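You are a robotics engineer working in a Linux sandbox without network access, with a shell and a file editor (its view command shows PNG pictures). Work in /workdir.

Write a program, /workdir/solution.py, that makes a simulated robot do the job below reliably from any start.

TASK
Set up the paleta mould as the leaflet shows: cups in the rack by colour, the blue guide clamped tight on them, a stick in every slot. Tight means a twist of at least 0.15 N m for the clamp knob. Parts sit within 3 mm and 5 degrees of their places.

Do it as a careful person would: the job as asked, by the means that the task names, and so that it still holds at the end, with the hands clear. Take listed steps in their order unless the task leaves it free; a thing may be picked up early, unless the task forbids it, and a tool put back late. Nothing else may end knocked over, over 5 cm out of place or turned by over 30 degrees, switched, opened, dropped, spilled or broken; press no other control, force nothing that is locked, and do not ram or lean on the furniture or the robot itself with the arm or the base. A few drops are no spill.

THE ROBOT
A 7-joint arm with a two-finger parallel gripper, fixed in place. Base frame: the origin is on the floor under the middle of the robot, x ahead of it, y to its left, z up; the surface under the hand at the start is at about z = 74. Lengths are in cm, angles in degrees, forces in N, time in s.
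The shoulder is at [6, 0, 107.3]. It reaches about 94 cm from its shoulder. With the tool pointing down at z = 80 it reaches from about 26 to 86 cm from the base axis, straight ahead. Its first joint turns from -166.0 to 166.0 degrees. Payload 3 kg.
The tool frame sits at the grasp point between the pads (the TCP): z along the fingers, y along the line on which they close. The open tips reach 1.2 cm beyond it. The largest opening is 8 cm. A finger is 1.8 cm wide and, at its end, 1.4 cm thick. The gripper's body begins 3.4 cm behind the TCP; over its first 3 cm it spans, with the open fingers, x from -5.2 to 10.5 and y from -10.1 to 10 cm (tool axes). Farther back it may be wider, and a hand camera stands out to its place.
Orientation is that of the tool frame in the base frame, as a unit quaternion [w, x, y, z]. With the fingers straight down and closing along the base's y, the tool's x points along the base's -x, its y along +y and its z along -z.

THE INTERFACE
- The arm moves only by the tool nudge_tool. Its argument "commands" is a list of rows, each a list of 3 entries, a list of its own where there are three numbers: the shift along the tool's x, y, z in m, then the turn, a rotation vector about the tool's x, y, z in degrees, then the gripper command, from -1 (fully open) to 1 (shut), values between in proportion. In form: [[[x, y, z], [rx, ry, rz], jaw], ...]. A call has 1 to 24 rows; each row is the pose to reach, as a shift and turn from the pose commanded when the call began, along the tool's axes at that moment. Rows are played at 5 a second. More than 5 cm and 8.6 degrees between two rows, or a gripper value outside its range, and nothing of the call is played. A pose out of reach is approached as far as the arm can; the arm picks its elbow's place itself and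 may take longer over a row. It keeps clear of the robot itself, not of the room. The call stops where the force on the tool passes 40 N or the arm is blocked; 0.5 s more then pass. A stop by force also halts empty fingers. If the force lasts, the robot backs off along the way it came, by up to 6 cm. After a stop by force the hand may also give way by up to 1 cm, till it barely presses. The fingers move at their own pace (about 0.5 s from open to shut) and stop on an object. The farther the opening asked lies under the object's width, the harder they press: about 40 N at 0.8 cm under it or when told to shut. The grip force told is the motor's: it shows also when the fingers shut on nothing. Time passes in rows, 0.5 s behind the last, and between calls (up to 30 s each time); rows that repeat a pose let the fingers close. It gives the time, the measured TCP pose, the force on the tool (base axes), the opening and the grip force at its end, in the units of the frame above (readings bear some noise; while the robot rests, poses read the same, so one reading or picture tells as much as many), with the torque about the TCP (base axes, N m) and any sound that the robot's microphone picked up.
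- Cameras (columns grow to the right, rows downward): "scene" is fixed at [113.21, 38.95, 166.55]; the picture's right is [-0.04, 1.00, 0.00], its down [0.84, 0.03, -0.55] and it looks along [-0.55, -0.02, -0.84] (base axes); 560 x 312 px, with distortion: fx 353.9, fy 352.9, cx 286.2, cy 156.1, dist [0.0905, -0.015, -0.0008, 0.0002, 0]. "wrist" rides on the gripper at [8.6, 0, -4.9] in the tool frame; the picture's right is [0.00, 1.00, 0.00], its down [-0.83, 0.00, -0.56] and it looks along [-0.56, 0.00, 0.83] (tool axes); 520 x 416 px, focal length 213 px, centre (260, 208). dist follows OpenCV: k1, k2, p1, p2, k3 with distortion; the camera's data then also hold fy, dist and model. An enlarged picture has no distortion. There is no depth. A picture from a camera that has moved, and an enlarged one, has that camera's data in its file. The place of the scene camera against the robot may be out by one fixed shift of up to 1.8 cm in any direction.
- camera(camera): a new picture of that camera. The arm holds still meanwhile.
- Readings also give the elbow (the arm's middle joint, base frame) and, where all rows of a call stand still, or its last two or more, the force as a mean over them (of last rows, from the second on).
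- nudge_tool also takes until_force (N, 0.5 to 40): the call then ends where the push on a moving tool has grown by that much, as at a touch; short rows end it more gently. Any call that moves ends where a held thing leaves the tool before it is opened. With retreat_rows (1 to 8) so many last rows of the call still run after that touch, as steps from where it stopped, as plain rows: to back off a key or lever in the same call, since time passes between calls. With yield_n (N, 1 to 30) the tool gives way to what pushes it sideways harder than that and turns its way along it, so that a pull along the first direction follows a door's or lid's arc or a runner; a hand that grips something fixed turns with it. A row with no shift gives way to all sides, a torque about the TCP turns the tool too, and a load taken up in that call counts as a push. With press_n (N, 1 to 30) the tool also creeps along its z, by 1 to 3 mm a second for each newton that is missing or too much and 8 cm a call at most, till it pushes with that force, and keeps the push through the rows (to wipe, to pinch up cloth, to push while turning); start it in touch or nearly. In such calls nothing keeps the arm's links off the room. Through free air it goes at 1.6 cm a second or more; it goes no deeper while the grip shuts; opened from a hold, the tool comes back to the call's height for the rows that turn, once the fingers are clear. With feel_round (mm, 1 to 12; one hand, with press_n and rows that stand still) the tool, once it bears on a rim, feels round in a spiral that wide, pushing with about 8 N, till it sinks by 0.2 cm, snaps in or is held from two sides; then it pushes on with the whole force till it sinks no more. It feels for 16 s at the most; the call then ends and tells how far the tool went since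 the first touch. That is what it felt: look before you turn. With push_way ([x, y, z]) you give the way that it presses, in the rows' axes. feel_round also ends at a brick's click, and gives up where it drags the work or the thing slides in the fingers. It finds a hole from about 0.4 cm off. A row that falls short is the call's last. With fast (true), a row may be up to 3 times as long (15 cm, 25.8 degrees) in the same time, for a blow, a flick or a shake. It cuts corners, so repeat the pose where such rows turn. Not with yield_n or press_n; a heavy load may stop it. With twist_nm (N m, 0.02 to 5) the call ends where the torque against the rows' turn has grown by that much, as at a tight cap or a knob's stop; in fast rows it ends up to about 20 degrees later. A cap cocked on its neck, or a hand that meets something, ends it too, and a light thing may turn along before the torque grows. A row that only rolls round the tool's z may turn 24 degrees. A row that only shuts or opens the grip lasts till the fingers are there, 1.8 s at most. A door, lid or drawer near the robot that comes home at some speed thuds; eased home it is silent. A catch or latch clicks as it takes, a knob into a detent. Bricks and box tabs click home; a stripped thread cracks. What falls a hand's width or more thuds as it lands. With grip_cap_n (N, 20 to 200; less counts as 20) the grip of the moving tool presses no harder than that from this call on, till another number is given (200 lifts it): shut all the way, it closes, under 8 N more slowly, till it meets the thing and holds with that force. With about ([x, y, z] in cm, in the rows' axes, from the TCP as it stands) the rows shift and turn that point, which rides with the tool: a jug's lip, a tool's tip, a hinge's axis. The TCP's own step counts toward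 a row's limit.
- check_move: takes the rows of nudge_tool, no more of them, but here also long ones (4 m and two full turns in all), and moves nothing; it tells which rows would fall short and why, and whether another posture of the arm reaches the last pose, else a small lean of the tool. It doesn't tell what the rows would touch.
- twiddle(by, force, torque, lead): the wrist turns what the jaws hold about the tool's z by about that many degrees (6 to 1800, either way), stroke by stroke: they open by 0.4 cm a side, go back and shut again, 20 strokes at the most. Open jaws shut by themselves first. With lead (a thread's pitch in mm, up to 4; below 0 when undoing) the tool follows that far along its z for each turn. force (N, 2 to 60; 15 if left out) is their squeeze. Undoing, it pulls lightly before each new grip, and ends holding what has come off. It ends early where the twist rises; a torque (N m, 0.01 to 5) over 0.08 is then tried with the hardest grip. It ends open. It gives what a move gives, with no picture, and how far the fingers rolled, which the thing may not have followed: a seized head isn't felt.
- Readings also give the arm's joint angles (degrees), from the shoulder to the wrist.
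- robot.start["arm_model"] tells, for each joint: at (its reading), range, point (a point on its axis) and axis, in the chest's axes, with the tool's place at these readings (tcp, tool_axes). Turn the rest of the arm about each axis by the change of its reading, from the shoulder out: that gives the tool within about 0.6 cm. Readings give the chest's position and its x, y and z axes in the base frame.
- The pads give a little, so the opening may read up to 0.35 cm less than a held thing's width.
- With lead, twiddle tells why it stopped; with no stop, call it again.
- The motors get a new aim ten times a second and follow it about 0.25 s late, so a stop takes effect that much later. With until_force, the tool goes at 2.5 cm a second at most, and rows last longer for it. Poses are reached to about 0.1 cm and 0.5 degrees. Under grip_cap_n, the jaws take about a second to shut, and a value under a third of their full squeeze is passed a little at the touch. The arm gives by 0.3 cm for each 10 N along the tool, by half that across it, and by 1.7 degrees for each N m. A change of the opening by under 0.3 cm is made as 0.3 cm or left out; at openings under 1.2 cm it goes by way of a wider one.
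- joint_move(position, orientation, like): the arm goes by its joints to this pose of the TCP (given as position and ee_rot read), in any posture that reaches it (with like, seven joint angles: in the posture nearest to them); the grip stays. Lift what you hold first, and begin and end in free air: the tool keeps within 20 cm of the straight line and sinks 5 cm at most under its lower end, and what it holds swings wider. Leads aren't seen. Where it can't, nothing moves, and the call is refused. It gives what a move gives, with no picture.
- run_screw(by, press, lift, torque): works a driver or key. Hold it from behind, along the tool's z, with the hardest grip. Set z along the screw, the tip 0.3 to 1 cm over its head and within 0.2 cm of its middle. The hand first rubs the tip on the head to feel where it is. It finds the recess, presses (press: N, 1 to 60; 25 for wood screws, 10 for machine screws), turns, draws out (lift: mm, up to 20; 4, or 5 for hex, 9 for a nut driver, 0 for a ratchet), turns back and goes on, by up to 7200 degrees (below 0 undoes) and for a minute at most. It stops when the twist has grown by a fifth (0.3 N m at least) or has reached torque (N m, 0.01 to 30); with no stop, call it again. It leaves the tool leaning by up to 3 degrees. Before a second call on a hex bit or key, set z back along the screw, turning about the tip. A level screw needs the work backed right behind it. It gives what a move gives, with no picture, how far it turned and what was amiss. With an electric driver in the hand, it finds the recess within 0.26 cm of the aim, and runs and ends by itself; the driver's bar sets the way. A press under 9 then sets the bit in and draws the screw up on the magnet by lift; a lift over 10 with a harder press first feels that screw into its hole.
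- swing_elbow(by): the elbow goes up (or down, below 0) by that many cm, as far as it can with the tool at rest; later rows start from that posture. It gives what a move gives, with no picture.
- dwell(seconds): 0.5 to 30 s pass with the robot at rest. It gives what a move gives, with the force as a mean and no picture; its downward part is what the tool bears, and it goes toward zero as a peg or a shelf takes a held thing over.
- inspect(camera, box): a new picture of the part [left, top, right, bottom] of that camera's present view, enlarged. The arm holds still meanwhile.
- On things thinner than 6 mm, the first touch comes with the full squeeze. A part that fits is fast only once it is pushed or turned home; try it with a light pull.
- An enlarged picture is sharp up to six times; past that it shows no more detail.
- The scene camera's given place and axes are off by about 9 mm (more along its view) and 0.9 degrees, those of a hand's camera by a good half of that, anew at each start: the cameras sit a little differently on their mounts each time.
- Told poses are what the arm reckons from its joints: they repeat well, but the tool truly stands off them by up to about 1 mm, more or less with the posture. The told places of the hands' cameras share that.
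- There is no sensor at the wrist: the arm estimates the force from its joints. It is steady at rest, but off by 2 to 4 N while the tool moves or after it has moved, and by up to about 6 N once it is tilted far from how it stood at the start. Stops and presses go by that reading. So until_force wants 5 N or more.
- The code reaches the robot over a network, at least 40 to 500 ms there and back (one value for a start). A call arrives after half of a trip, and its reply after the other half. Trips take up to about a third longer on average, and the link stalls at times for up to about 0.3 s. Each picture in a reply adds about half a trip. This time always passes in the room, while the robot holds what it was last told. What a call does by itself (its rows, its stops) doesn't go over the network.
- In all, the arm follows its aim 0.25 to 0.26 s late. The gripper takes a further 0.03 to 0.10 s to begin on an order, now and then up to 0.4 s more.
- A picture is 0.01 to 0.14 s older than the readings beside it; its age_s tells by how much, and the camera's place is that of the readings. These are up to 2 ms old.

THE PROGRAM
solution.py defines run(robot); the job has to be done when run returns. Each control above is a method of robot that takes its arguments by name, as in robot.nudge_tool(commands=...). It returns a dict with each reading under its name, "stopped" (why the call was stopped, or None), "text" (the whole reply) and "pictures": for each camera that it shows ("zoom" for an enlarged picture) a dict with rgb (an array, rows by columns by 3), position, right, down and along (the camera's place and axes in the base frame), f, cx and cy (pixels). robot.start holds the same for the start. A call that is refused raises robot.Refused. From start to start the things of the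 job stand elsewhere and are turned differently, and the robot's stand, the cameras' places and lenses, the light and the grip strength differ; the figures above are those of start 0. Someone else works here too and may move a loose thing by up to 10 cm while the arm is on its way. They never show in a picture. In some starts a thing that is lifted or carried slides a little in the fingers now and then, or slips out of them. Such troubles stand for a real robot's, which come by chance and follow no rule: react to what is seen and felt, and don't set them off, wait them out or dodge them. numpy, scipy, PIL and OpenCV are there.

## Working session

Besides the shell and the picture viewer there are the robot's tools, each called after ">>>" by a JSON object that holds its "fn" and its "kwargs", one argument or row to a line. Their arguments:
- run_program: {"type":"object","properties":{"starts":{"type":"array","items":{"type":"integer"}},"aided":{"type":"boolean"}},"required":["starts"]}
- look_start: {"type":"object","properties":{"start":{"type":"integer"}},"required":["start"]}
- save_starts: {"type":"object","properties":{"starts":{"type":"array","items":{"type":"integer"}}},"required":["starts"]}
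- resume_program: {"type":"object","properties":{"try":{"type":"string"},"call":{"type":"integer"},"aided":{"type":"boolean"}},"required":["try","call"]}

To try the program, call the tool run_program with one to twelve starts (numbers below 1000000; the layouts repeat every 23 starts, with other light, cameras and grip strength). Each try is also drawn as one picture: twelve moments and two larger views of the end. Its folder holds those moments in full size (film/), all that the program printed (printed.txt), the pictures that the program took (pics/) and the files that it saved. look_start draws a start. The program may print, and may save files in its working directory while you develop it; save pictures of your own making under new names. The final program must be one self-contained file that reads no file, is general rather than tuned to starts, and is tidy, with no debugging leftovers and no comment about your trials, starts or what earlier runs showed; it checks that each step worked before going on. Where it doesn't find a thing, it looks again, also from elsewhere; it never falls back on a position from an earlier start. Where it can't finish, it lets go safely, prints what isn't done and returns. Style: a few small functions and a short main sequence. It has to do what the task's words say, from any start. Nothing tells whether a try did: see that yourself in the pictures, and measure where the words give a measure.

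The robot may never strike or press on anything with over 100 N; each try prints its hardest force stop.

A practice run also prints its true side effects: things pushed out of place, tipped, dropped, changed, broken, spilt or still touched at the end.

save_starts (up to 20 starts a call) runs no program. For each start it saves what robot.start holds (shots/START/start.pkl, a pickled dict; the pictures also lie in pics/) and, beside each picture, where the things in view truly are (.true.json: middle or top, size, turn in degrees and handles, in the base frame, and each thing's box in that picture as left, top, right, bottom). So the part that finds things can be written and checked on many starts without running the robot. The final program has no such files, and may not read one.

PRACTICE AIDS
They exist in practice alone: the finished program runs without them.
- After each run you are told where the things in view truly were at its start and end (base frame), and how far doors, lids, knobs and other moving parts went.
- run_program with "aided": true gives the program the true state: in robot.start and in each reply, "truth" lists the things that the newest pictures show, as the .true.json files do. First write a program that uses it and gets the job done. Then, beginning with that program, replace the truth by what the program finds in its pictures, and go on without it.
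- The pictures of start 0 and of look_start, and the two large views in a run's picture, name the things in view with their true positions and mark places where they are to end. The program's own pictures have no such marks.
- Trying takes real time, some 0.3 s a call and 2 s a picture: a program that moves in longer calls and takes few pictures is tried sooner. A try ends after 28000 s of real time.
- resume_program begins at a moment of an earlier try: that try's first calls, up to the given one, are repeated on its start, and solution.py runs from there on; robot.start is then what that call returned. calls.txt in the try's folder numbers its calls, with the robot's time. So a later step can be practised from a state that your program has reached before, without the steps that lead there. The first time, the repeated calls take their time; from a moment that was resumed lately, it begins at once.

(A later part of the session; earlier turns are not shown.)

```bash
cd /workdir; cat src/i_plan.py src/j_handle.py
```

```text
# ---------------------------------------------------------------- choosing holds

Step = namedtuple("Step", "cost hold tool stop seat swing", defaults=(None, None, 0.0))
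REGRIP_COST = 2.5


def strain(bench, thing, tools, width, swing=0.0):
    """What it costs to hold a thing with the tool at each pose; infinite where the arm can't, or would touch.

    For a stick the fingertips may graze the ground, and close at a slope.
    """
    costs, boxes = np.full(len(tools), np.inf), bench.obstacles(thing)
    graze, slope = (0.35, 0.35) if thing.kind is STICK else (0.0, 0.15)
    tools = shift(z=graze) @ tools
    live = np.flatnonzero((tools[:, 2, 2] < -0.4) & (np.abs(tools[:, 2, 1]) < slope) & bench.arm.linkage.spans(tools))
    if not len(live):
        return costs
    boxes = [one for one in boxes if distance_to([one], tools[live, :3, 3]).min() < 45]
    near = [one for one in boxes if distance_to([one], tools[live, :3, 3]).min() < 20]
    gap = clearance(near, tools[live], hand_balls(width + 2 * MARGIN))
    live, gap = live[gap > 0.12], gap[gap > 0.12]
    if len(live):
        joints, reached = bench.arm.linkage.solve(tools[live], swing)
        room = bench.arm.linkage.clearance(boxes, joints)
        cost = (2 * np.exp(-gap / 0.3) + 2 * np.exp(-room / 1.5) + 2 * (1 + tools[live, 2, 2]) + 0.5 * ramp(joints[:, 3], 55, 31)
                + ramp(np.abs(joints[:, 6] + 45), 100, 150) + ramp(np.abs(tools[live, 2, 1]), 0.1, 0.3)
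                + 2 * ramp(joints[:, 5], 15, 0) + 0.5 * bench.snagged(tools[live]))
        costs[live] = np.where(reached & (room > 1.2), cost, np.inf)
    return costs


def with_headroom(bench, costs, tools, heights):
    """The costs of tool poses, infinite where the arm can't also hold the tool that much higher."""
    live, raised = np.isfinite(costs), np.array(tools)
    raised[..., 2, 3] += heights
    if live.any():
        live[live] = bench.arm.linkage.solve(raised[live], care=0.6)[1]
    return np.where(live, costs, np.inf)


def hold_costs(bench, thing, poses, holds):
    """For each pose of a thing and each hold, the least cost and the tool's pose, over the thing's like sides."""
    tools = np.asarray(poses)[:, None, None] @ np.array(thing.kind.likes) @ np.array([hold.pose for hold in holds])[:, None]
    costs, widths = np.empty(tools.shape[:3]), np.array([hold.width for hold in holds])
    for width in set(widths):
        some = tools[:, widths == width]
        costs[:, widths == width] = strain(bench, thing, some.reshape(-1, 4, 4), width).reshape(some.shape[:3])
    best = costs.argmin(2)[..., None, None, None]
    return costs.min(2) + [hold.cost for hold in holds], np.take_along_axis(tools, best, 2)[:, :, 0]


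def free_spot(bench, thing):
    """The middle of the emptiest level patch within easy reach, short of where the elbow meets the robot's pole."""
    boxes = bench.obstacles(thing)
    points = carry(bench.board, grid(np.arange(-20, 30, 2.0), np.arange(-50, 50, 2.0), [0.0]).reshape(-1, 3))
    heights = ground(boxes, points[:, None] + ring(6, 6, 0, 6, 8))
    points[:, 2] = heights[:, 0]
    offsets = (points - bench.arm.linkage.shoulder).T
    reach = np.hypot(*offsets[:2])
    merit = np.minimum(distance_to(boxes[2:], points + 5 * Z), 18) - 0.5 * np.maximum(np.abs(reach - 62) - 6, 0)
    merit -= 0.02 * np.linalg.norm(points - thing.middle, axis=1) + np.maximum(heading(offsets) - POLE_BEARING + 8, 0)
    return points[np.where((np.ptp(heights, axis=1) < 0.1) & (heights[:, 0] > 0), merit, -99).argmax()]


def stops_for(bench, thing, high=True):
    """Poses in which a thing may be set down for a new hold; a knob has room to be turned over on the guide."""
    spots = [free_spot(bench, thing)]
    if thing.kind is KNOB and high and covered(bench):
        spots += [carry(bench.rack, (0, y, GUIDE_TOP)) for y in (-7.0, 7.0)]
    return [level(spot, bench.bearing(spot) + yaw) @ rest for spot in spots for rest in thing.kind.rests[:2 + (thing.kind is CUP)]
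            for yaw in np.arange(0, 360 / thing.kind.sides if rest[2, 2] > 0.5 else 360, 45)]


def plan(bench, thing, seats, direct=False):
    """The cheapest first step toward one of the seats, or None where no hold reaches the thing."""
    holds, stops = thing.kind.holds, [bench.rack @ seat for seat in seats]
    (here,), (tools,) = hold_costs(bench, thing, [thing.pose], holds)
    at_release = [hold._replace(pose=shift(z=hold.drop) @ hold.pose, cost=hold.cost if hold.final else np.inf) for hold in holds]
    onward = there = with_headroom(bench, *hold_costs(bench, thing, stops, at_release), [thing.kind.hover - hold.drop for hold in holds])
    if not direct and (here + there).min() > REGRIP_COST and np.isfinite(here).any():
        stops += stops_for(bench, thing)
        costs = hold_costs(bench, thing, stops[len(seats):], holds)[0]
        for _ in range(4):
            onward = np.vstack([there, costs + (costs + onward.min(0)).min(1)[:, None] + REGRIP_COST])
    stop, hold = np.unravel_index((here + onward).argmin(), onward.shape)
    cost = here[hold] + onward[stop, hold]
    return Step(cost, holds[hold], tools[hold], stops[stop], seats[stop] if stop < len(seats) else None) if np.isfinite(cost) else None


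def pinches(thing, yaw):
    """The nearest points at which fingers that close across that yaw meet two sides of a thing: each with width and slant."""
    frame = level(thing.middle, yaw)
    for corners, _ in thing.kind.bodies:
        corners = carry(inv(frame) @ thing.pose, corners)
        faces = ConvexHull(corners).equations
        sides = faces[faces[:, 1] > 0], faces[faces[:, 1] <= 0] * (1, -1, 1, 1)
        for z in corners[:, 2].max() - np.array([0.2, 0.5, 0.9, 1.4]):
            found = []
            for x in np.arange(corners[:, 0].min() + 0.2, 0.6, 0.3):
                depths = [-(side @ (x, 0, z, 1)) / np.maximum(side[:, 1], 1e-6) for side in sides]
                slant = max(angle(side[depth.argmin(), :3], Y) for side, depth in zip(sides, depths))
                left, right = depths[0].min(), depths[1].min()
                if slant < 27 and 1.2 < left + right < 8 - 2 * MARGIN:
                    found.append((carry(frame, (x, (left - right) / 2, z)), left + right, slant))
            yield from found[:3]


def plan_fetch(bench, thing):
    """A pinch with the very fingertips and the arm stretched out, for a thing that no proper hold reaches; or None."""
    tools, doubts, widths, steps = [], [], [], []
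    for yaw in bench.bearing(thing.middle) + np.array([0, 7, -7, 15, -15, 25, -25, 37, -37, 50, -50, 70, -70]):
        stances = [(downward((0, 0, 0), yaw + 180, -lean) @ shift(-x, 0, -z), doubt) for lean in (0, 10, 18, 22, 26, 29, 32, 36, 40, 45)
                   for x, z, doubt in ((0, 0.2, 0), (0.2, 0.6, 0.4), (-0.4, 0.9, 1), (0.1, 0.9, 1), (0.6, 0.9, 1.5))]
        for (point, width, slant), (stance, doubt) in itertools.product(pinches(thing, yaw), stances):
            tools.append(shift(*point) @ stance)
            doubts.append(doubt + slant / 15 + 0.3 * np.linalg.norm(point - thing.middle))
            widths.append(min(round(2 * width + 0.3 + 1.8 * np.tan(np.radians(slant))) / 2, 8 - 2 * MARGIN))
    tools, doubts, widths = np.array(tools), np.array(doubts), np.array(widths)
    for swings in ((0,), (-30, 30), (-60, 60)):
        for swing, width in itertools.product(swings, set(widths)):
            some = tools[widths == width]
            costs = strain(bench, thing, some, width, swing) + doubts[widths == width]
            tool = some[costs.argmin()]
            steps += [Step(costs.min(), Hold(inv(thing.pose) @ tool, width, 0), tool, swing=swing)] * int(np.isfinite(costs.min()))
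        if steps:
            return min(steps, key=lambda step: step.cost)
    return None


def at_its_turn(bench, thing):
    """The bench as it will stand when a cup or a knob is needed."""
    later, guide = copy.copy(bench), copy.copy(bench.all(GUIDE)[0])
    later.things = [other for other in bench.things if other is thing or other.kind in (KNOB, STICK)] + [guide]
    if thing.kind is KNOB:
        guide.seat, guide.pose = GUIDE.seats[0], bench.rack @ GUIDE.seats[0]
    return later


def sweeps(bench, thing, cup, way, length):
    """Steps in which a cup is set down behind a thing, to push it so far along that heading."""
    (here,), (tools,) = hold_costs(bench, cup, [cup.pose], CUP.holds)
    frame, boxes = level(thing.middle, way), bench.obstacles(thing)
    walls = np.pad(np.linspace(*np.split(CUP.corners, 2), 30).reshape(-1, 3), ((0, 0), (0, 1)))
    back, _, foot = carry(inv(frame) @ thing.pose, thing.kind.corners).min(0)
    for side, (heel, lean) in itertools.product((0, 0.9, -0.9, 1.6, -1.6), ((0, 0), (0, 15), (0, 30), (15, 0), (-15, 0), (25, 0), (-25, 0))):
        start = frame @ shift(back - 0.5 - lean / 20, side, foot + 0.4 + abs(heel) / 27) @ turn(heel, lean) @ shift(x=-0.9)
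        end = shift(*frame[:3, 0] * (length + 0.5)) @ start
        path = between(start, end, 2) + [start]
        if min(clearance(boxes, shift(*frame[:3, 1] * miss) @ path, walls).min() for miss in (-0.4, 0.4)) > 0.2:
            costs = here + hold_costs(bench, cup, [start, end], CUP.holds)[0].sum(0) + abs(side) + (abs(heel) + lean) / 30
            yield Step(costs.min(), CUP.holds[costs.argmin()], tools[costs.argmin()], start), end[:3, 3] - start[:3, 3]


def fetch_costs(bench, thing):
    """What it costs to fetch a thing now, and at its turn."""
    steps = plan_fetch(bench, thing), plan_fetch(at_its_turn(bench, thing), thing)
    return [step.cost if step else np.inf for step in steps]


def slides(bench, thing, ways, lengths):
    """The headings and lengths by which a thing could slide freely, each with the bench and the thing as they would then stand."""
    moved, trial, boxes = copy.copy(thing), copy.copy(bench), bench.obstacles(thing)
    trial.things = [moved if other is thing else other for other in bench.things]
    for way, length in itertools.product(heading(bench.board[:3, 0]) + ways, lengths):
        moved.pose = shift(*carry(turn(z=way), length * X)) @ thing.pose
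        if clearance(boxes, shift(z=0.3) @ between(thing.pose, moved.pose, 1), thing.kind.balls).min() > -0.1:
            yield way, length, trial, moved


def plan_rake(bench, thing, cup, limit):
    """A push with a cup that leaves a thing where fetching it costs less than the limit: a step and a shift, or None."""
    pushes = []
    for way, length, trial, moved in slides(bench, thing, np.arange(84, 277, 8), (2, 3.5, 6, 9, 13, 18)):
        cost = min(fetch_costs(trial, moved))
        if cost < limit:
            pushes += [(2 * cost + push.cost + length / 8, push, travel) for push, travel in sweeps(bench, thing, cup, way, length)]
    return cheapest(pushes)


def plan_drag(bench, stick):
    """A tool pose with the shut fingertips on a stick, the elbow's swing, and a shift to where a hold reaches the stick; or None."""
    stances = [downward((0, 0, 0), heading(bench.rack[:3, 0]) + yaw, -lean) @ shift(*side * Y - FINGERTIP * (np.sign(lean), 1, 1))
               for yaw in range(0, 360, 20) for lean in (-28, 10, 25, 32, 40) for side in (-0.7, 0.7)]
    tools, pulls = np.concatenate([shift(*carry(stick.pose, height * Z)) @ stances for height in (0.7, 3, 5.7, 8.4, 10.7)]), []
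    for swing in (0, -60, 60):
        here = strain(bench, stick, tools, -2 * MARGIN, swing)
        best = np.argsort(here)[:min(np.isfinite(here).sum(), 60)]
        for _, length, trial, moved in slides(bench, stick, np.arange(0, 360, 15), (2, 4, 7, 11, 16, 22) * bool(len(best))):
            travel = moved.middle - stick.middle
            costs = np.mean([strain(bench, stick, shift(*part) @ tools[best], -2 * MARGIN, swing) for part in np.linspace(0, travel, 6)], 0)
            step = np.isfinite(costs.min()) and plan(trial, moved, bench.free_seats(stick)[:2])
            if step:
                pulls.append((step.cost + 2 * costs.min() + length / 5, tools[best[costs.argmin()]], swing, travel))
        if pulls:
            break
    return cheapest(pulls)


def cheapest(options):
    """Of tuples that begin with a cost, the rest of the cheapest; None where none is finite."""
    best = min(options, key=lambda option: option[0], default=[np.inf])
    return best[1:] if np.isfinite(best[0]) else None


def easiest(bench, poses, height=4.0):
    """Of these poses of the held thing and their likes, the one that the tool lowers it to most easily from that height, or None."""
    poses = [pose @ like for pose in poses for like in bench.held.kind.likes]
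    tools = shift(z=0.3) @ np.array(poses) @ inv(bench.held.in_hand)
    costs = with_headroom(bench, strain(bench, bench.held, tools, bench.arm.width), tools, height)
    return poses[costs.argmin()] if np.isfinite(costs.min()) else None


# ---------------------------------------------------------------- picking up and setting down

def close_up(bench, thing, view=None):
    """An enlarged picture of a thing from where the hand is."""
    view = view or bench.arm.look()
    pose = bench.arm.pose @ thing.in_hand if thing is bench.held else thing.pose
    return bench.arm.zoom(view, carry(pose, thing.kind.corners), 22)


def check_round(bench, thing):
    """Looks at a thing and its neighbours once more, and fails if one of them has moved."""
    view = bench.arm.look()
    for other in bench.all(CUP) + bench.all(KNOB):
        if not other.done and other is not thing and other.pose is not None and np.linalg.norm(other.middle - thing.middle) < 16:
            score = agreement([view], other, other.pose)
            if score is not None and score < 0.3 and not bench.hidden(view, other):
                note('BYSTANDER', other.name, score)
                other.astray = True
    close = close_up(bench, thing, view)
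    score, pose = settle([close], thing, thing.pose, (0.7, 0.7, 0.03, 0, 0, 10))
    keep('hovers', close)
    note('hover', thing.name, round(score, 2), pz(inv(thing.pose) @ pose))
    if score > thing.kind.least + 0.15:
        thing.pose = pose
    elif score < thing.kind.least - 0.2 or apart(pose, thing.pose) > 0.5:
        thing.astray = True
    if any(other.astray for other in bench.things):
        raise Trouble("something has moved")


def holding(bench):
    return bench.held is not None and bench.arm.width > max(bench.hold.width - 1.2, bench.hold.width / 3)


def check_load(bench):
    """Measures how the held thing sits in the fingers."""
    arm, thing = bench.arm, bench.held
    if not holding(bench):
        raise Trouble(f"the {thing.name} is not in the hand")
    if thing.kind is STICK:
        return
    view, fits, pads = close_up(bench, thing), [], level(arm.pose[:3, 3], heading(arm.pose[:3, 1]) - 90)
    slips = ((0, 0, 0.3), (0, 0, 0.7), (0.9, 0, 0.7), (0, 12, 0.7), (0, -12, 0.7), (1.8, 0, 0.7), (0, 28, 0.7), (0, -28, 0.7))
    for sideways, (slide, swing, reach) in itertools.product((0.5 * (thing.kind is GUIDE), 0.5), slips):
        guess = shift(z=-slide) @ arm.pose @ turn(y=swing) @ thing.in_hand
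        pose, share = fit([view], guess, thing.shape, (sideways, 0.03, 0.5, 1, 6, 1), (reach, 0.35, 0.22, 0.15, 0.1), inv(guess) @ pads)
        fits.append((share - 0.2 * sideways, agreement([view], thing, pose) or 0.0, pose))
        share, score, pose = max(fits, key=lambda found: found[0] + 0.4 * found[1])
        if len(fits) > 1 and score > thing.kind.least and share > 0.4:
            break
    keep('loads', view)
    note('load', thing.name, score, share, pz(inv(arm.pose) @ pose @ inv(thing.in_hand)), arm.width)
    if score < thing.kind.least - 0.15:
        raise Trouble(f"the {thing.name} sits askew in the hand")
    thing.in_hand = inv(arm.pose) @ pose


def height_over(thing, tool):
    """How far the tool has to rise for its fingertips to be well over the thing."""
    return max(carry(thing.pose, thing.kind.corners)[:, 2].max() - tool[2, 3], 0) + 3.5


def descend(arm, tool, force, beyond=0.12):
    """Goes straight down to a pose and a little beyond, slowly at the end, till a touch; gives how far short it ended."""
    start, near = shift(z=max(arm.pose[2, 3] - tool[2, 3] - 0.3, 0.5)) @ tool, shift(z=0.5) @ tool
    arm.line(start)
    way = between(start, near, 0.3) + between(near, shift(z=-beyond) @ tool, 0.11)
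    stop = arm.follow(way + way[-1:], until_force=force)
    note('lower', bool(stop), pz(inv(tool) @ arm.pose), arm.force)
    return arm.pose[2, 3] - tool[2, 3]


def pick_up(bench, thing, step):
    arm, hold = bench.arm, step.hold
    thing.pose = step.tool @ inv(hold.pose)
    arm.jaws(hold.width + 2 * MARGIN)
    bench.travel(shift(z=height_over(thing, step.tool)) @ step.tool, step.swing)
    if thing.kind is not STICK:
        check_round(bench, thing)
    tool, thing.sure = thing.pose @ hold.pose, False
    if step.swing:
        arm.pose_elbow(bench.dodge([tool], step.swing), 2)
    room = arm.linkage.clearance(bench.obstacles(thing), arm.linkage.solve([tool], arm.joints[2])[0])[0]
    note('links', arm.joints, room)
    if room < 0.7:
        raise Trouble(f"the arm has no room at the {thing.name}")
    if descend(arm, tool, 8, 0.3) > 0.5 if hold.drop else descend(arm, tool, 12, 0) > 0.4:
        raise Trouble(f"the fingers met something at the {thing.name}")
    arm.jaws(0, grip_cap_n=thing.kind.grip)
    note('grip', arm.width, pz(inv(tool) @ arm.pose), arm.joints)
    bench.held, bench.hold = thing, hold
    thing.in_hand = inv(shift(z=arm.pose[2, 3] - tool[2, 3]) @ tool) @ thing.pose
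    if not holding(bench) or arm.width > hold.width + 0.8:
        bench.held = None
        raise Trouble(f"the {thing.name} was missed")
    arm.rise(3.5, 1.0)
    check_load(bench)


def bring_over(bench, pose, height):
    """Carries the held thing to a height over the pose and measures the hold there; gives the like pose it chose."""
    pose = easiest(bench, [pose], height)
    if pose is None:
        raise Trouble(f"the {bench.held.name} sits badly in the hand")
    bench.travel(shift(z=height) @ pose @ inv(bench.held.in_hand))
    check_load(bench)
    return pose


def lower(bench, pose, force=9):
    """Lowers the held thing straight onto a pose; gives how far short it ended."""
    short = descend(bench.arm, pose @ inv(bench.held.in_hand), force)
    if not holding(bench):
        raise Trouble(f"the {bench.held.name} slipped out")
    return short


def let_go(bench):
    arm, thing = bench.arm, bench.held
    thing.pose, bench.held = arm.pose @ thing.in_hand, None
    arm.jaws(arm.width + 2 * MARGIN + 0.1)
    arm.rise(height_over(thing, arm.pose), 2.0)


def set_down(bench, pose):
    thing = bench.held
    pose = bring_over(bench, pose, 3)
    lower(bench, pose)
    let_go(bench)
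    score, thing.pose = settle([close_up(bench, thing)], thing, pose, (0.7, 0.7, 0.03, 0, 0, 10))
    note('down', round(score, 2), pz(inv(pose) @ thing.pose))
    thing.sure = thing.kind is CUP and score > 0.85


def put_aside(bench):
    """Sets the held thing down on a free spot, in whatever way it can."""
    thing = bench.held
    pose = easiest(bench, stops_for(bench, thing, high=False))
    if pose is None:
        spot = free_spot(bench, thing)
        pose = downward(spot, bench.bearing(spot)) @ thing.in_hand
        pose = shift(z=max(spot[2] - carry(pose, thing.kind.corners)[:, 2].min(), 1.4)) @ pose
    bench.travel(shift(z=4) @ pose @ inv(thing.in_hand))
    lower(bench, shift(z=-0.5) @ pose)
    let_go(bench)


def recover(bench):
    """Frees the hand after a step that went wrong."""
    arm, thing = bench.arm, bench.held
    if holding(bench):
        try:
            put_aside(bench)
        except Trouble:
            if holding(bench):
                raise
    if bench.held:
        thing.pose, thing.astray, bench.held = arm.pose @ thing.in_hand, True, None
        thing.pose = shift(z=min(ground(bench.obstacles(thing), thing.middle) + 2 - thing.middle[2], 0)) @ thing.pose
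        for other in bench.all(CUP) + bench.all(KNOB):
            other.sure = False
    elif arm.opening < 1:
        arm.jaws(arm.width + 2 * MARGIN)
    if arm.pose[2, 3] < BOARD_HEIGHT + 16:
        arm.rise(4)


def sits(bench, thing, seat):
    """Whether a thing is home in that seat."""
    offset, middle = inv(bench.rack @ seat) @ thing.pose, thing.seated.kind.middle
    miss = carry(offset, middle) - middle
    return np.abs(miss).max() < 0.4 and miss[2] < 0.2 and angle(offset[:3, 2], Z) < 5


def seats_for(bench, thing):
    """The free seats in which a thing belongs."""
    return [seat for seat in bench.free_seats(thing)
            if thing.kind is not CUP or seat[1, 3] == COLUMNS[COLOURS.index(thing.material)]]


def persist(attempt, bench, *arguments, patience=25):
    """Repeats an attempt till it reports success, and frees the hand after each mishap."""
    for _ in range(80):
        try:
            if attempt(bench, *arguments):
                return
        except (Trouble, bench.arm.robot.Refused) as trouble:
            note('TROUBLE', trouble, pz(inv(bench.rack) @ bench.arm.pose), bench.arm.width)
            patience -= 9 if isinstance(trouble, Lost) else 1
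            if patience < 0:
                raise
            bench.snags.append(bench.aim)
            recover(bench)
    raise Trouble("a step did not come to its end")


def next_of(bench, things):
    """The thing that is easiest to bring to its seat; a fallen stick goes first, unless standing ones are in its way."""
    def cost(thing):
        if thing.lost:
            return 99
        step = plan(bench, thing, seats_for(bench, thing), direct=not thing.fallen)
        return (step.cost if step else 50) - 99 * (thing.fallen and (step is not None or thing.middle[2] > BOARD_HEIGHT + BLOCK_TOP))
    return things[0] if len(things) == 1 else min(things, key=cost)


def drag(bench, stick):
    """Slides a stick into the open under the shut fingertips."""
    arm, found = bench.arm, plan_drag(bench, stick)
    stick.sure = False
    if found is None:
        raise Trouble("a stick is out of reach")
    tool, swing, travel = found
    note('DRAG', pz(inv(bench.rack) @ stick.pose), pz(inv(bench.rack) @ tool), travel @ bench.rack[:3, :3])
    arm.jaws(0)
    bench.travel(shift(z=height_over(stick, tool)) @ tool, swing)
    descend(arm, tool, 6, 0.4)
    arm.line(shift(*travel) @ arm.pose, 0.8, press_n=8, push_way=(-arm.pose[2, :3]).tolist())
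    stick.pose = shift(*travel) @ stick.pose
    arm.rise(4)


def install(bench, things, put_in):
    """Takes one of the things one step toward its seat; True once all are seen to be home."""
    take_stock(bench)
    if all(thing.done for thing in things):
        return True
    thing = next_of(bench, [thing for thing in things if not thing.done])
    take_stock(bench, thing)
    seats = seats_for(bench, thing)
    thing.seat = next((seat for seat in seats if sits(bench, thing, seat)), None)
    if thing.done:
        return False
    step = plan(bench, thing, seats) or (None if thing.kind is STICK else plan_fetch(bench, thing))
    if step is None and thing.kind is STICK:
        drag(bench, thing)
        return False
    if step is None:
        thing.sure = False
        raise Trouble(f"the {thing.name} is out of reach")
    note('plan', thing.name, round(step.cost, 2), pz(inv(bench.rack) @ thing.pose), 'hold', pz(step.hold.pose), step.hold.width, 'stop', step.stop is None or pz(inv(bench.rack) @ step.stop))
    for other in things:
        other.sure &= not other.fallen
    pick_up(bench, thing, step)
    if step.seat is not None:
        put_in(bench, step.seat)
    elif step.stop is not None:
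        set_down(bench, step.stop)
    else:
        put_aside(bench)
    return False


def rake(bench, thing, limit):
    """Pushes a far thing to a better place with a cup, and puts the cup back; False where no push would help."""
    arm, cup = bench.arm, next_of(bench, [cup for cup in bench.all(CUP) if cup is not thing])
    take_stock(bench, cup)
    home, found = cup.pose, plan_rake(bench, thing, cup, limit)
    if found is None:
        return False
    step, travel = found
    note('RAKE', thing.name, step.cost, pz(inv(bench.board) @ thing.pose), pz(inv(bench.board) @ step.stop), travel @ bench.board[:3, :3])
    pick_up(bench, cup, step)
    thing.sure = False
    if lower(bench, bring_over(bench, step.stop, 4)) > 0.5:
        raise Trouble(f"the cup met something at the {thing.name}")
    arm.line(shift(*travel) @ arm.pose, 0.4, until_force=7)
    thing.pose = shift(*travel) @ thing.pose
    arm.rise(4)
    check_load(bench)
    set_down(bench, home)
    return True


def bring_near(bench, thing):
    """Takes a far thing one step nearer; True once it can be got at when its turn comes, or nothing more helps."""
    take_stock(bench, thing)
    proper = plan(at_its_turn(bench, thing), thing, seats_for(bench, thing))
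    if bench.reach(thing) < 70 or proper and (thing.kind is CUP or bench.reach(thing) < 82):
        return True
    now, later = fetch_costs(bench, thing)
    note('FAR', thing.name, pz(inv(bench.board) @ thing.pose), now, later, proper and proper.cost)
    if not proper and min(now, later) > 3.3 and rake(bench, thing, min(now, later) - 0.6):
        return False
    if now >= (2 if proper else later + 1):
        return True
    pick_up(bench, thing, plan_fetch(bench, thing))
    put_aside(bench)
    return False
```

```bash
cd /workdir; dev/final; awk 'length>140' solution.py | wc -l; grep -nE 'note|truth|pickle|open\(' solution.py | head; cat src/k_steps.py src/z_main.py
```

```text
  2249  14658 113821 solution.py
6
294:        self.note(robot.start)
297:    def note(self, reply):
319:            reply = self.note(self.robot.nudge_tool(commands=rows, **options))
338:            self.note(self.robot.joint_move(position=pose[:3, 3].tolist(), orientation=[w, x, y, z], like=like.tolist()))
2094:    reply = arm.note(arm.robot.twiddle(by=by, lead=np.sign(by) * 1.0, torque=KNOB_TWIST * (1 if by > 0 else 2)))


# ---------------------------------------------------------------- the leaflet's steps

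def approach(bench, seat, spots=()):
    """Carries the held thing over a seat and measures hold and rack there; gives the seat, turned as suits the hand."""
    drop, hover = bench.hold.drop, bench.held.kind.hover
    pose = inv(bench.rack) @ bring_over(bench, bench.rack @ shift(z=drop) @ seat, hover - drop)
    if not sight_rack(bench, spots):
        measure_rack(bench)
        pose = inv(bench.rack) @ bring_over(bench, bench.rack @ pose, hover - drop)
    return shift(z=-drop) @ pose


def hover_over(bench, tool, spots):
    """Takes the empty hand over a pose in the rack's frame, and measures the rack there."""
    bench.travel(shift(z=5) @ bench.rack @ tool)
    if not sight_rack(bench, spots):
        measure_rack(bench)
        bench.travel(shift(z=5) @ bench.rack @ tool)


def feed(bench, seat, slack, step):
    """Lowers the held thing into a seat, trying round about where it catches."""
    for dx, dy in ((0, 0), (0, 0), (1, 0), (-1, 0), (0, 1), (0, -1), (1, 1), (-1, -1), (1, -1), (-1, 1)):
        if lower(bench, bench.rack @ seat @ shift(dx * step, dy * step)) < slack:
            return
        bench.arm.rise(1.5)
        check_load(bench)
    give_up(bench)


def give_up(bench):
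    """Ends a try at a seat; the next one starts with the rack measured anew."""
    measure_rack(bench)
    raise Trouble(f"the {bench.held.name} would not go into its place")


def sight_seat(bench, view, thing, seat):
    """How well a view shows a thing in a seat, and its pose there."""
    return settle([view], thing.seated, bench.rack @ seat, (0.15, 0.15, 0.4, 1, 1, 2), (0.5, 0.3, 0.2, 0.12))


def release(bench, seat):
    """Lets go at a seat and measures how the thing sits there."""
    thing = bench.held
    let_go(bench)
    view = bench.arm.zoom(bench.arm.look(), carry(bench.rack @ seat, thing.seated.kind.corners), 22)
    score, thing.pose = sight_seat(bench, view, thing, seat)
    thing.sure = score > thing.kind.least and sits(bench, thing, seat)
    thing.seat = seat if thing.sure else None
    keep('placed', view)
    note('seated', thing.name, thing.sure, round(score, 2), pz(inv(bench.rack @ seat) @ thing.pose))


def seat_cup(bench, seat):
    seat = approach(bench, seat)
    feed(bench, seat, 1.0, 0.3)
    release(bench, seat)


def find_parts(bench):
    persist(survey, bench, patience=2)


def gather(bench):
    """Brings what lies too far away within reach, while the rack is still empty."""
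    persist(take_stock, bench)
    for thing in sorted((thing for thing in bench.all(KNOB) + bench.all(CUP) if not thing.lost), key=bench.reach):
        if thing.kind is KNOB or bench.reach(thing) > 78:
            persist(bring_near, bench, thing)
    checkpoint(bench, 'gather')


def fill_rack(bench):
    persist(install, bench, bench.all(CUP), seat_cup)
    checkpoint(bench, 'cups')


def seat_guide(bench, seat):
    seat = approach(bench, seat, [outline(5, 1.1, BLOCK_TOP, 0, y) for y in STUDS])
    bench.arm.line(shift(z=3.2) @ bench.rack @ seat @ inv(bench.held.in_hand))
    check_load(bench)
    feed(bench, seat, 0.3, 0.15)
    release(bench, seat)


def fit_guide(bench):
    persist(install, bench, bench.all(GUIDE), seat_guide)
    checkpoint(bench, 'guide')


def round_stud(seat):
    """The guide's end at a knob's seat, as a spot to look at."""
    return [outline(3.4, 3.0, GUIDE_TOP, 0, 0.85 * seat[1, 3])]


def seat_knob(bench, seat):
    """Sets the knob on a stud; where it catches on the stud's end, the hand feels round for the hole."""
    arm, knob = bench.arm, bench.held
    seat = approach(bench, seat, round_stud(seat))
    for spiral in (2, 2, 3, 4):
        goal = bench.rack @ seat
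        if lower(bench, goal, 6) > 0.35:
            arm.follow([arm.pose] * 3, press_n=8, feel_round=spiral, push_way=(-arm.pose[2, :3]).tolist())
            note('felt', pz(inv(goal) @ arm.pose @ knob.in_hand))
        if holding(bench) and (arm.pose @ knob.in_hand)[2, 3] - goal[2, 3] < 0.35:
            return release(bench, seat)
        arm.rise(1.8)
        check_load(bench)
        sight_rack(bench, round_stud(seat))
    give_up(bench)


def knob_height(bench, knob):
    """How far over the guide the knob stands on its stud."""
    view, down = close_up(bench, knob), bench.rack @ shift(z=GUIDE_TOP - THREAD_START) @ knob.seat
    knob.pose, share = best_fit([view], [shift(z=z) @ down for z in (0, 0.3, 0.6)], knob.shape, (0.03, 0.03, 0.4, 0, 0, 0), (0.3, 0.2, 0.1))
    keep('knobs', view)
    note('knob height', knob.pose[2, 3] - down[2, 3], share)
    return knob.pose[2, 3] - down[2, 3]


def screw(arm, by):
    """Turns what is between the fingers along the thread and rolls the open hand back; True once the twist is that of a tight knob."""
    start = arm.pose
    reply = arm.note(arm.robot.twiddle(by=by, lead=np.sign(by) * 1.0, torque=KNOB_TWIST * (1 if by > 0 else 2)))
    note('twiddle', reply['stopped'], reply['fingers rolled'], reply['t'], arm.pose[:3, 3], arm.joints)
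    arm.jaws(2.8 + 2 * MARGIN)
    arm.line(shift(z=arm.pose[2, 3] - start[2, 3]) @ start)
    return "torque asked for" in (reply["stopped"] or "")


def tighten(bench, knob):
    """Screws a knob down; True once it is tight and bears on the guide. One that binds higher up is eased for another try."""
    arm = bench.arm
    arm.jaws(2.8 + 2 * MARGIN)
    hover_over(bench, inv(bench.rack) @ downward(knob.middle, bench.bearing(knob.middle)), round_stud(knob.seat))
    top = (*carry(bench.rack, knob.seat[:3, 3])[:2], knob.pose[2, 3] + 1.65)
    if descend(arm, downward(top, bench.bearing(knob.middle)), 12, 0) > 0.4:
        raise Trouble("the fingers met something at a knob")
    tight = any(screw(arm, 540) for _ in range(8))
    if knob_height(bench, knob) < 0.25 and tight:
        arm.rise(5)
        return True
    for _ in range(3 * tight):
        screw(arm, -120)
    raise Trouble("a knob would not screw down tight")


def clamp_guide(bench):
    for knob in bench.all(KNOB):
        persist(install, bench, [knob], seat_knob)
        persist(tighten, bench, knob, patience=4)
    checkpoint(bench, 'knobs')


def find_tip(view, in_hand):
    """The held stick's pose, by where its strip of wood ends in the picture, and how clearly it ends there."""
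    corners = carry(in_hand, STICK.corners)
    end = corners[view.project(carry(view.tool, corners))[:, 1].argmin()] * (1, 0, 1)
    across = grid(np.linspace(-0.2, 0.2, 5), np.array([0, -1, 1]) * (0.7 if abs(in_hand[1, 1]) > 0.7 else 0.3)).sum(-1)
    swings = np.arange(-30, 30.1, 0.25)
    points = np.array([carry(view.tool @ turn(y=swing), end + across[..., None] * Y) for swing in swings])
    colours = view.sample(view.tint("any"), points)
    contrast = np.linalg.norm(colours[:, :, 1:] - colours[:, :, :1], axis=-1).min(-1)
    strip = (view.sample(view.tint("wood"), points[:, :, 0]) * ramp(contrast, 0.02, 0.08)).max(1)
    drop = np.correlate(np.pad(strip, 16, "edge"), np.r_[np.full(16, 1 / 16), 0, np.full(16, -1 / 16)])
    best = (drop - 0.01 * np.abs(swings)).argmax()
    pose = view.tool @ turn(y=swings[best]) @ in_hand
    return fit([view], pose, lambda view, pose: [(silhouette(view, pose, STICK.corners), "warm")],
               (0.1, 0.1, 0.1, 1, 1, 0.3), (0.3, 0.2, 0.12, 0.08), inv(pose) @ view.tool)[0], drop[best]


def sight_stick(bench, slot, touching=False):
    """Measures the held stick's tip and the slot in the same picture; a tip that touches the guide shows how far off it is."""
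    arm, stick = bench.arm, bench.held
    check_load(bench)
    points = np.concatenate([carry(bench.rack @ slot, ring(3, 3, 0, 0)), carry(arm.pose @ stick.in_hand, [-4 * Z, 5 * Z])])
    view = arm.zoom(arm.look(), points)
    rack, marked = fit([view], bench.rack, covered_rack_shape, (0.15, 0.15, 0, 0, 0, 0.1), (0.3, 0.15, 0.1))
    pose, clearness = find_tip(view, stick.in_hand)
    note('sight stick', marked, pz(inv(bench.rack) @ rack)[:2], clearness, pz(inv(stick.in_hand) @ inv(arm.pose) @ pose), 'tip', carry(inv(rack @ slot), pose[:3, 3]), touching)
    keep('tips', view)
    if clearness < 0.3:
        raise Trouble("the held stick's tip is not to be seen")
    ray, height = pose[:3, 3] - view.pose[:3, 3], pose[2, 3] - (rack @ slot)[2, 3]
    bench.move_rack(rack)
    stick.in_hand = inv(arm.pose) @ shift(*-ray * height / ray[2] * (touching and abs(height) < 0.9)) @ pose


def seat_stick(bench, seat):
    arm, stick, drop = bench.arm, bench.held, bench.hold.drop
    stick.straight = False
    seat = approach(bench, seat)
    slot = shift(z=GUIDE_TOP - STICK_SEAT) @ seat
    for dx in 0.07 * np.array([0, 0, 1, -1, 2, -2, 3, -3, 4, -4]):
        for _ in range(4):
            sight_stick(bench, slot)
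            miss = carry(inv(bench.rack @ slot @ shift(dx)) @ arm.pose, stick.in_hand[:3, 3])
            if abs(miss[0]) < 0.04 and abs(miss[1]) < 0.15 and miss[2] < 1.2:
                break
            arm.line(bench.rack @ slot @ shift(dx, 0, 0.8) @ inv(stick.in_hand))
        if lower(bench, bench.rack @ seat @ shift(dx, 0, drop), 6) < 1.2:
            stick.straight = not drop
            return release(bench, seat)
        if drop:
            sight_stick(bench, slot, touching=True)
        arm.rise(1)
    give_up(bench)


def pinch(bench, stick, width):
    """Shuts the fingers across that width on the top of a seated stick, which brings it in line with them, and lets go."""
    arm, holds = bench.arm, [hold for hold in STICK.holds if hold.width == width and hold.drop < 2]
    (costs,), (tools,) = hold_costs(bench, stick, [bench.rack @ stick.seat], holds)
    if not np.isfinite(costs.min()):
        raise Trouble("a seated stick is out of reach")
    tool = inv(bench.rack) @ tools[costs.argmin()]
    arm.jaws(width + 2 * MARGIN)
    hover_over(bench, tool, [outline(3, 3, GUIDE_TOP, *stick.seat[:2, 3])])
    if descend(arm, bench.rack @ tool, 8, 0) > 0.4:
        raise Trouble("the fingers met something at a seated stick")
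    arm.jaws(0, grip_cap_n=STICK.grip)
    note('PINCH', width, arm.width, pz(tool), pz(inv(bench.rack @ tool) @ arm.pose), arm.force)
    if arm.width < width / 3:
        stick.seat, stick.astray = None, True
        raise Trouble("a stick is not in its slot")
    arm.jaws(width + 2 * MARGIN)
    arm.rise(5)


def place_stick(bench):
    """Takes one stick a step toward its slot; True once all stand straight. One that slid home is pinched by its edges, then its faces."""
    if not install(bench, bench.all(STICK), seat_stick):
        return False
    for stick in bench.all(STICK):
        if not stick.straight:
            pinch(bench, stick, 1.0)
            pinch(bench, stick, 0.2)
            stick.straight = True
    return True


def review(bench):
    """Looks at the sticks in their slots from both ends of the rack; one that is not there has gone astray."""
    tops = carry(bench.rack, [(x, y, z) for x, y in PLACES for z in (GUIDE_TOP, GUIDE_TOP + 3)])
    views = bench.views_of(bench.rack, tops, (-85, 85), -5)
    keep('review', *views)
    for stick in bench.all(STICK):
        score, stick.pose = max((sight_seat(bench, view, stick, stick.seat) for view in views), key=lambda found: found[0])
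        note('review', score, pz(inv(bench.rack @ stick.seat) @ stick.pose))
        if score < STUB.least:
            stick.seat, stick.astray = None, True
    return True


def set_sticks(bench):
    persist(place_stick, bench)
    checkpoint(bench, 'sticks')
    persist(review, bench, patience=2)
    persist(place_stick, bench)


def withdraw(bench):
    """Sets down what may still be held and takes the hand clear."""
    arm = bench.arm
    if holding(bench):
        descend(arm, shift(z=BOARD_HEIGHT - TABLE_DROP - arm.pose[2, 3]) @ arm.pose, 6)
        let_go(bench)
    arm.rise(max(BOARD_HEIGHT + 28 - arm.pose[2, 3], 2))


# ---------------------------------------------------------------- the job

STEPS = [("parts found", find_parts), ("parts within reach", gather), ("cups in the rack", fill_rack), ("guide on the cups", fit_guide),
         ("guide clamped", clamp_guide), ("sticks in the slots", set_sticks)]


def run(robot):
    bench, left = Bench(robot), list(STEPS)
    try:
        while left:
            left[0][1](bench)
            left.pop(0)
        print("The mould is set up.")
    except (Trouble, robot.Refused) as trouble:
        print(f"Not done: {', '.join(name for name, _ in left)} ({trouble}).")
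    finally:
        withdraw(bench)
```

```bash
cd /workdir; awk 'length>140 {print FILENAME": "FNR": "length}' solution.py; awk 'length>140' solution.py; cp solution.py final_v2.py; rm -rf src_bak4; cp -r src src_bak4; python3 -m pyflakes solution.py 2>&1 | head
```

```text
solution.py: 543: 142
solution.py: 789: 142
solution.py: 1014: 143
solution.py: 1022: 149
solution.py: 1411: 148
solution.py: 1633: 141
        return np.mean([pick(image, spots + k * run[:, None] - gap) - pick(image, spots + k * run[:, None] + gap) for k in (-1.5, 0, 1.5)], 0)
        points = self.middle + grid(*[np.arange(-k, k + 1) * cell for k in ((self.high - self.middle) / cell + 2).astype(int)]).reshape(-1, 3)
        pale, wood = (cv2.resize(view.tint(name), None, fx=self.zoom, fy=self.zoom, interpolation=cv2.INTER_AREA) for name in ("pale", "wood"))
                left, right = (side * cv2.warpAffine(edge, np.column_stack([np.eye(2), side * half * normal]), edge.shape[::-1]) for side in (1, -1))
        pose, share = best_fit(views, guesses, Thing(STICK, "any").shape, (0.1, 0.1, 0.05, 1.5, 1.5, 1), (0.4, 0.25, 0.15, 0.1, 0.07), shift(z=1.5))
    for side, (heel, lean) in itertools.product((0, 0.9, -0.9, 1.6, -1.6), ((0, 0), (0, 15), (0, 30), (15, 0), (-15, 0), (25, 0), (-25, 0))):
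python3.13: No module named pyflakes
```

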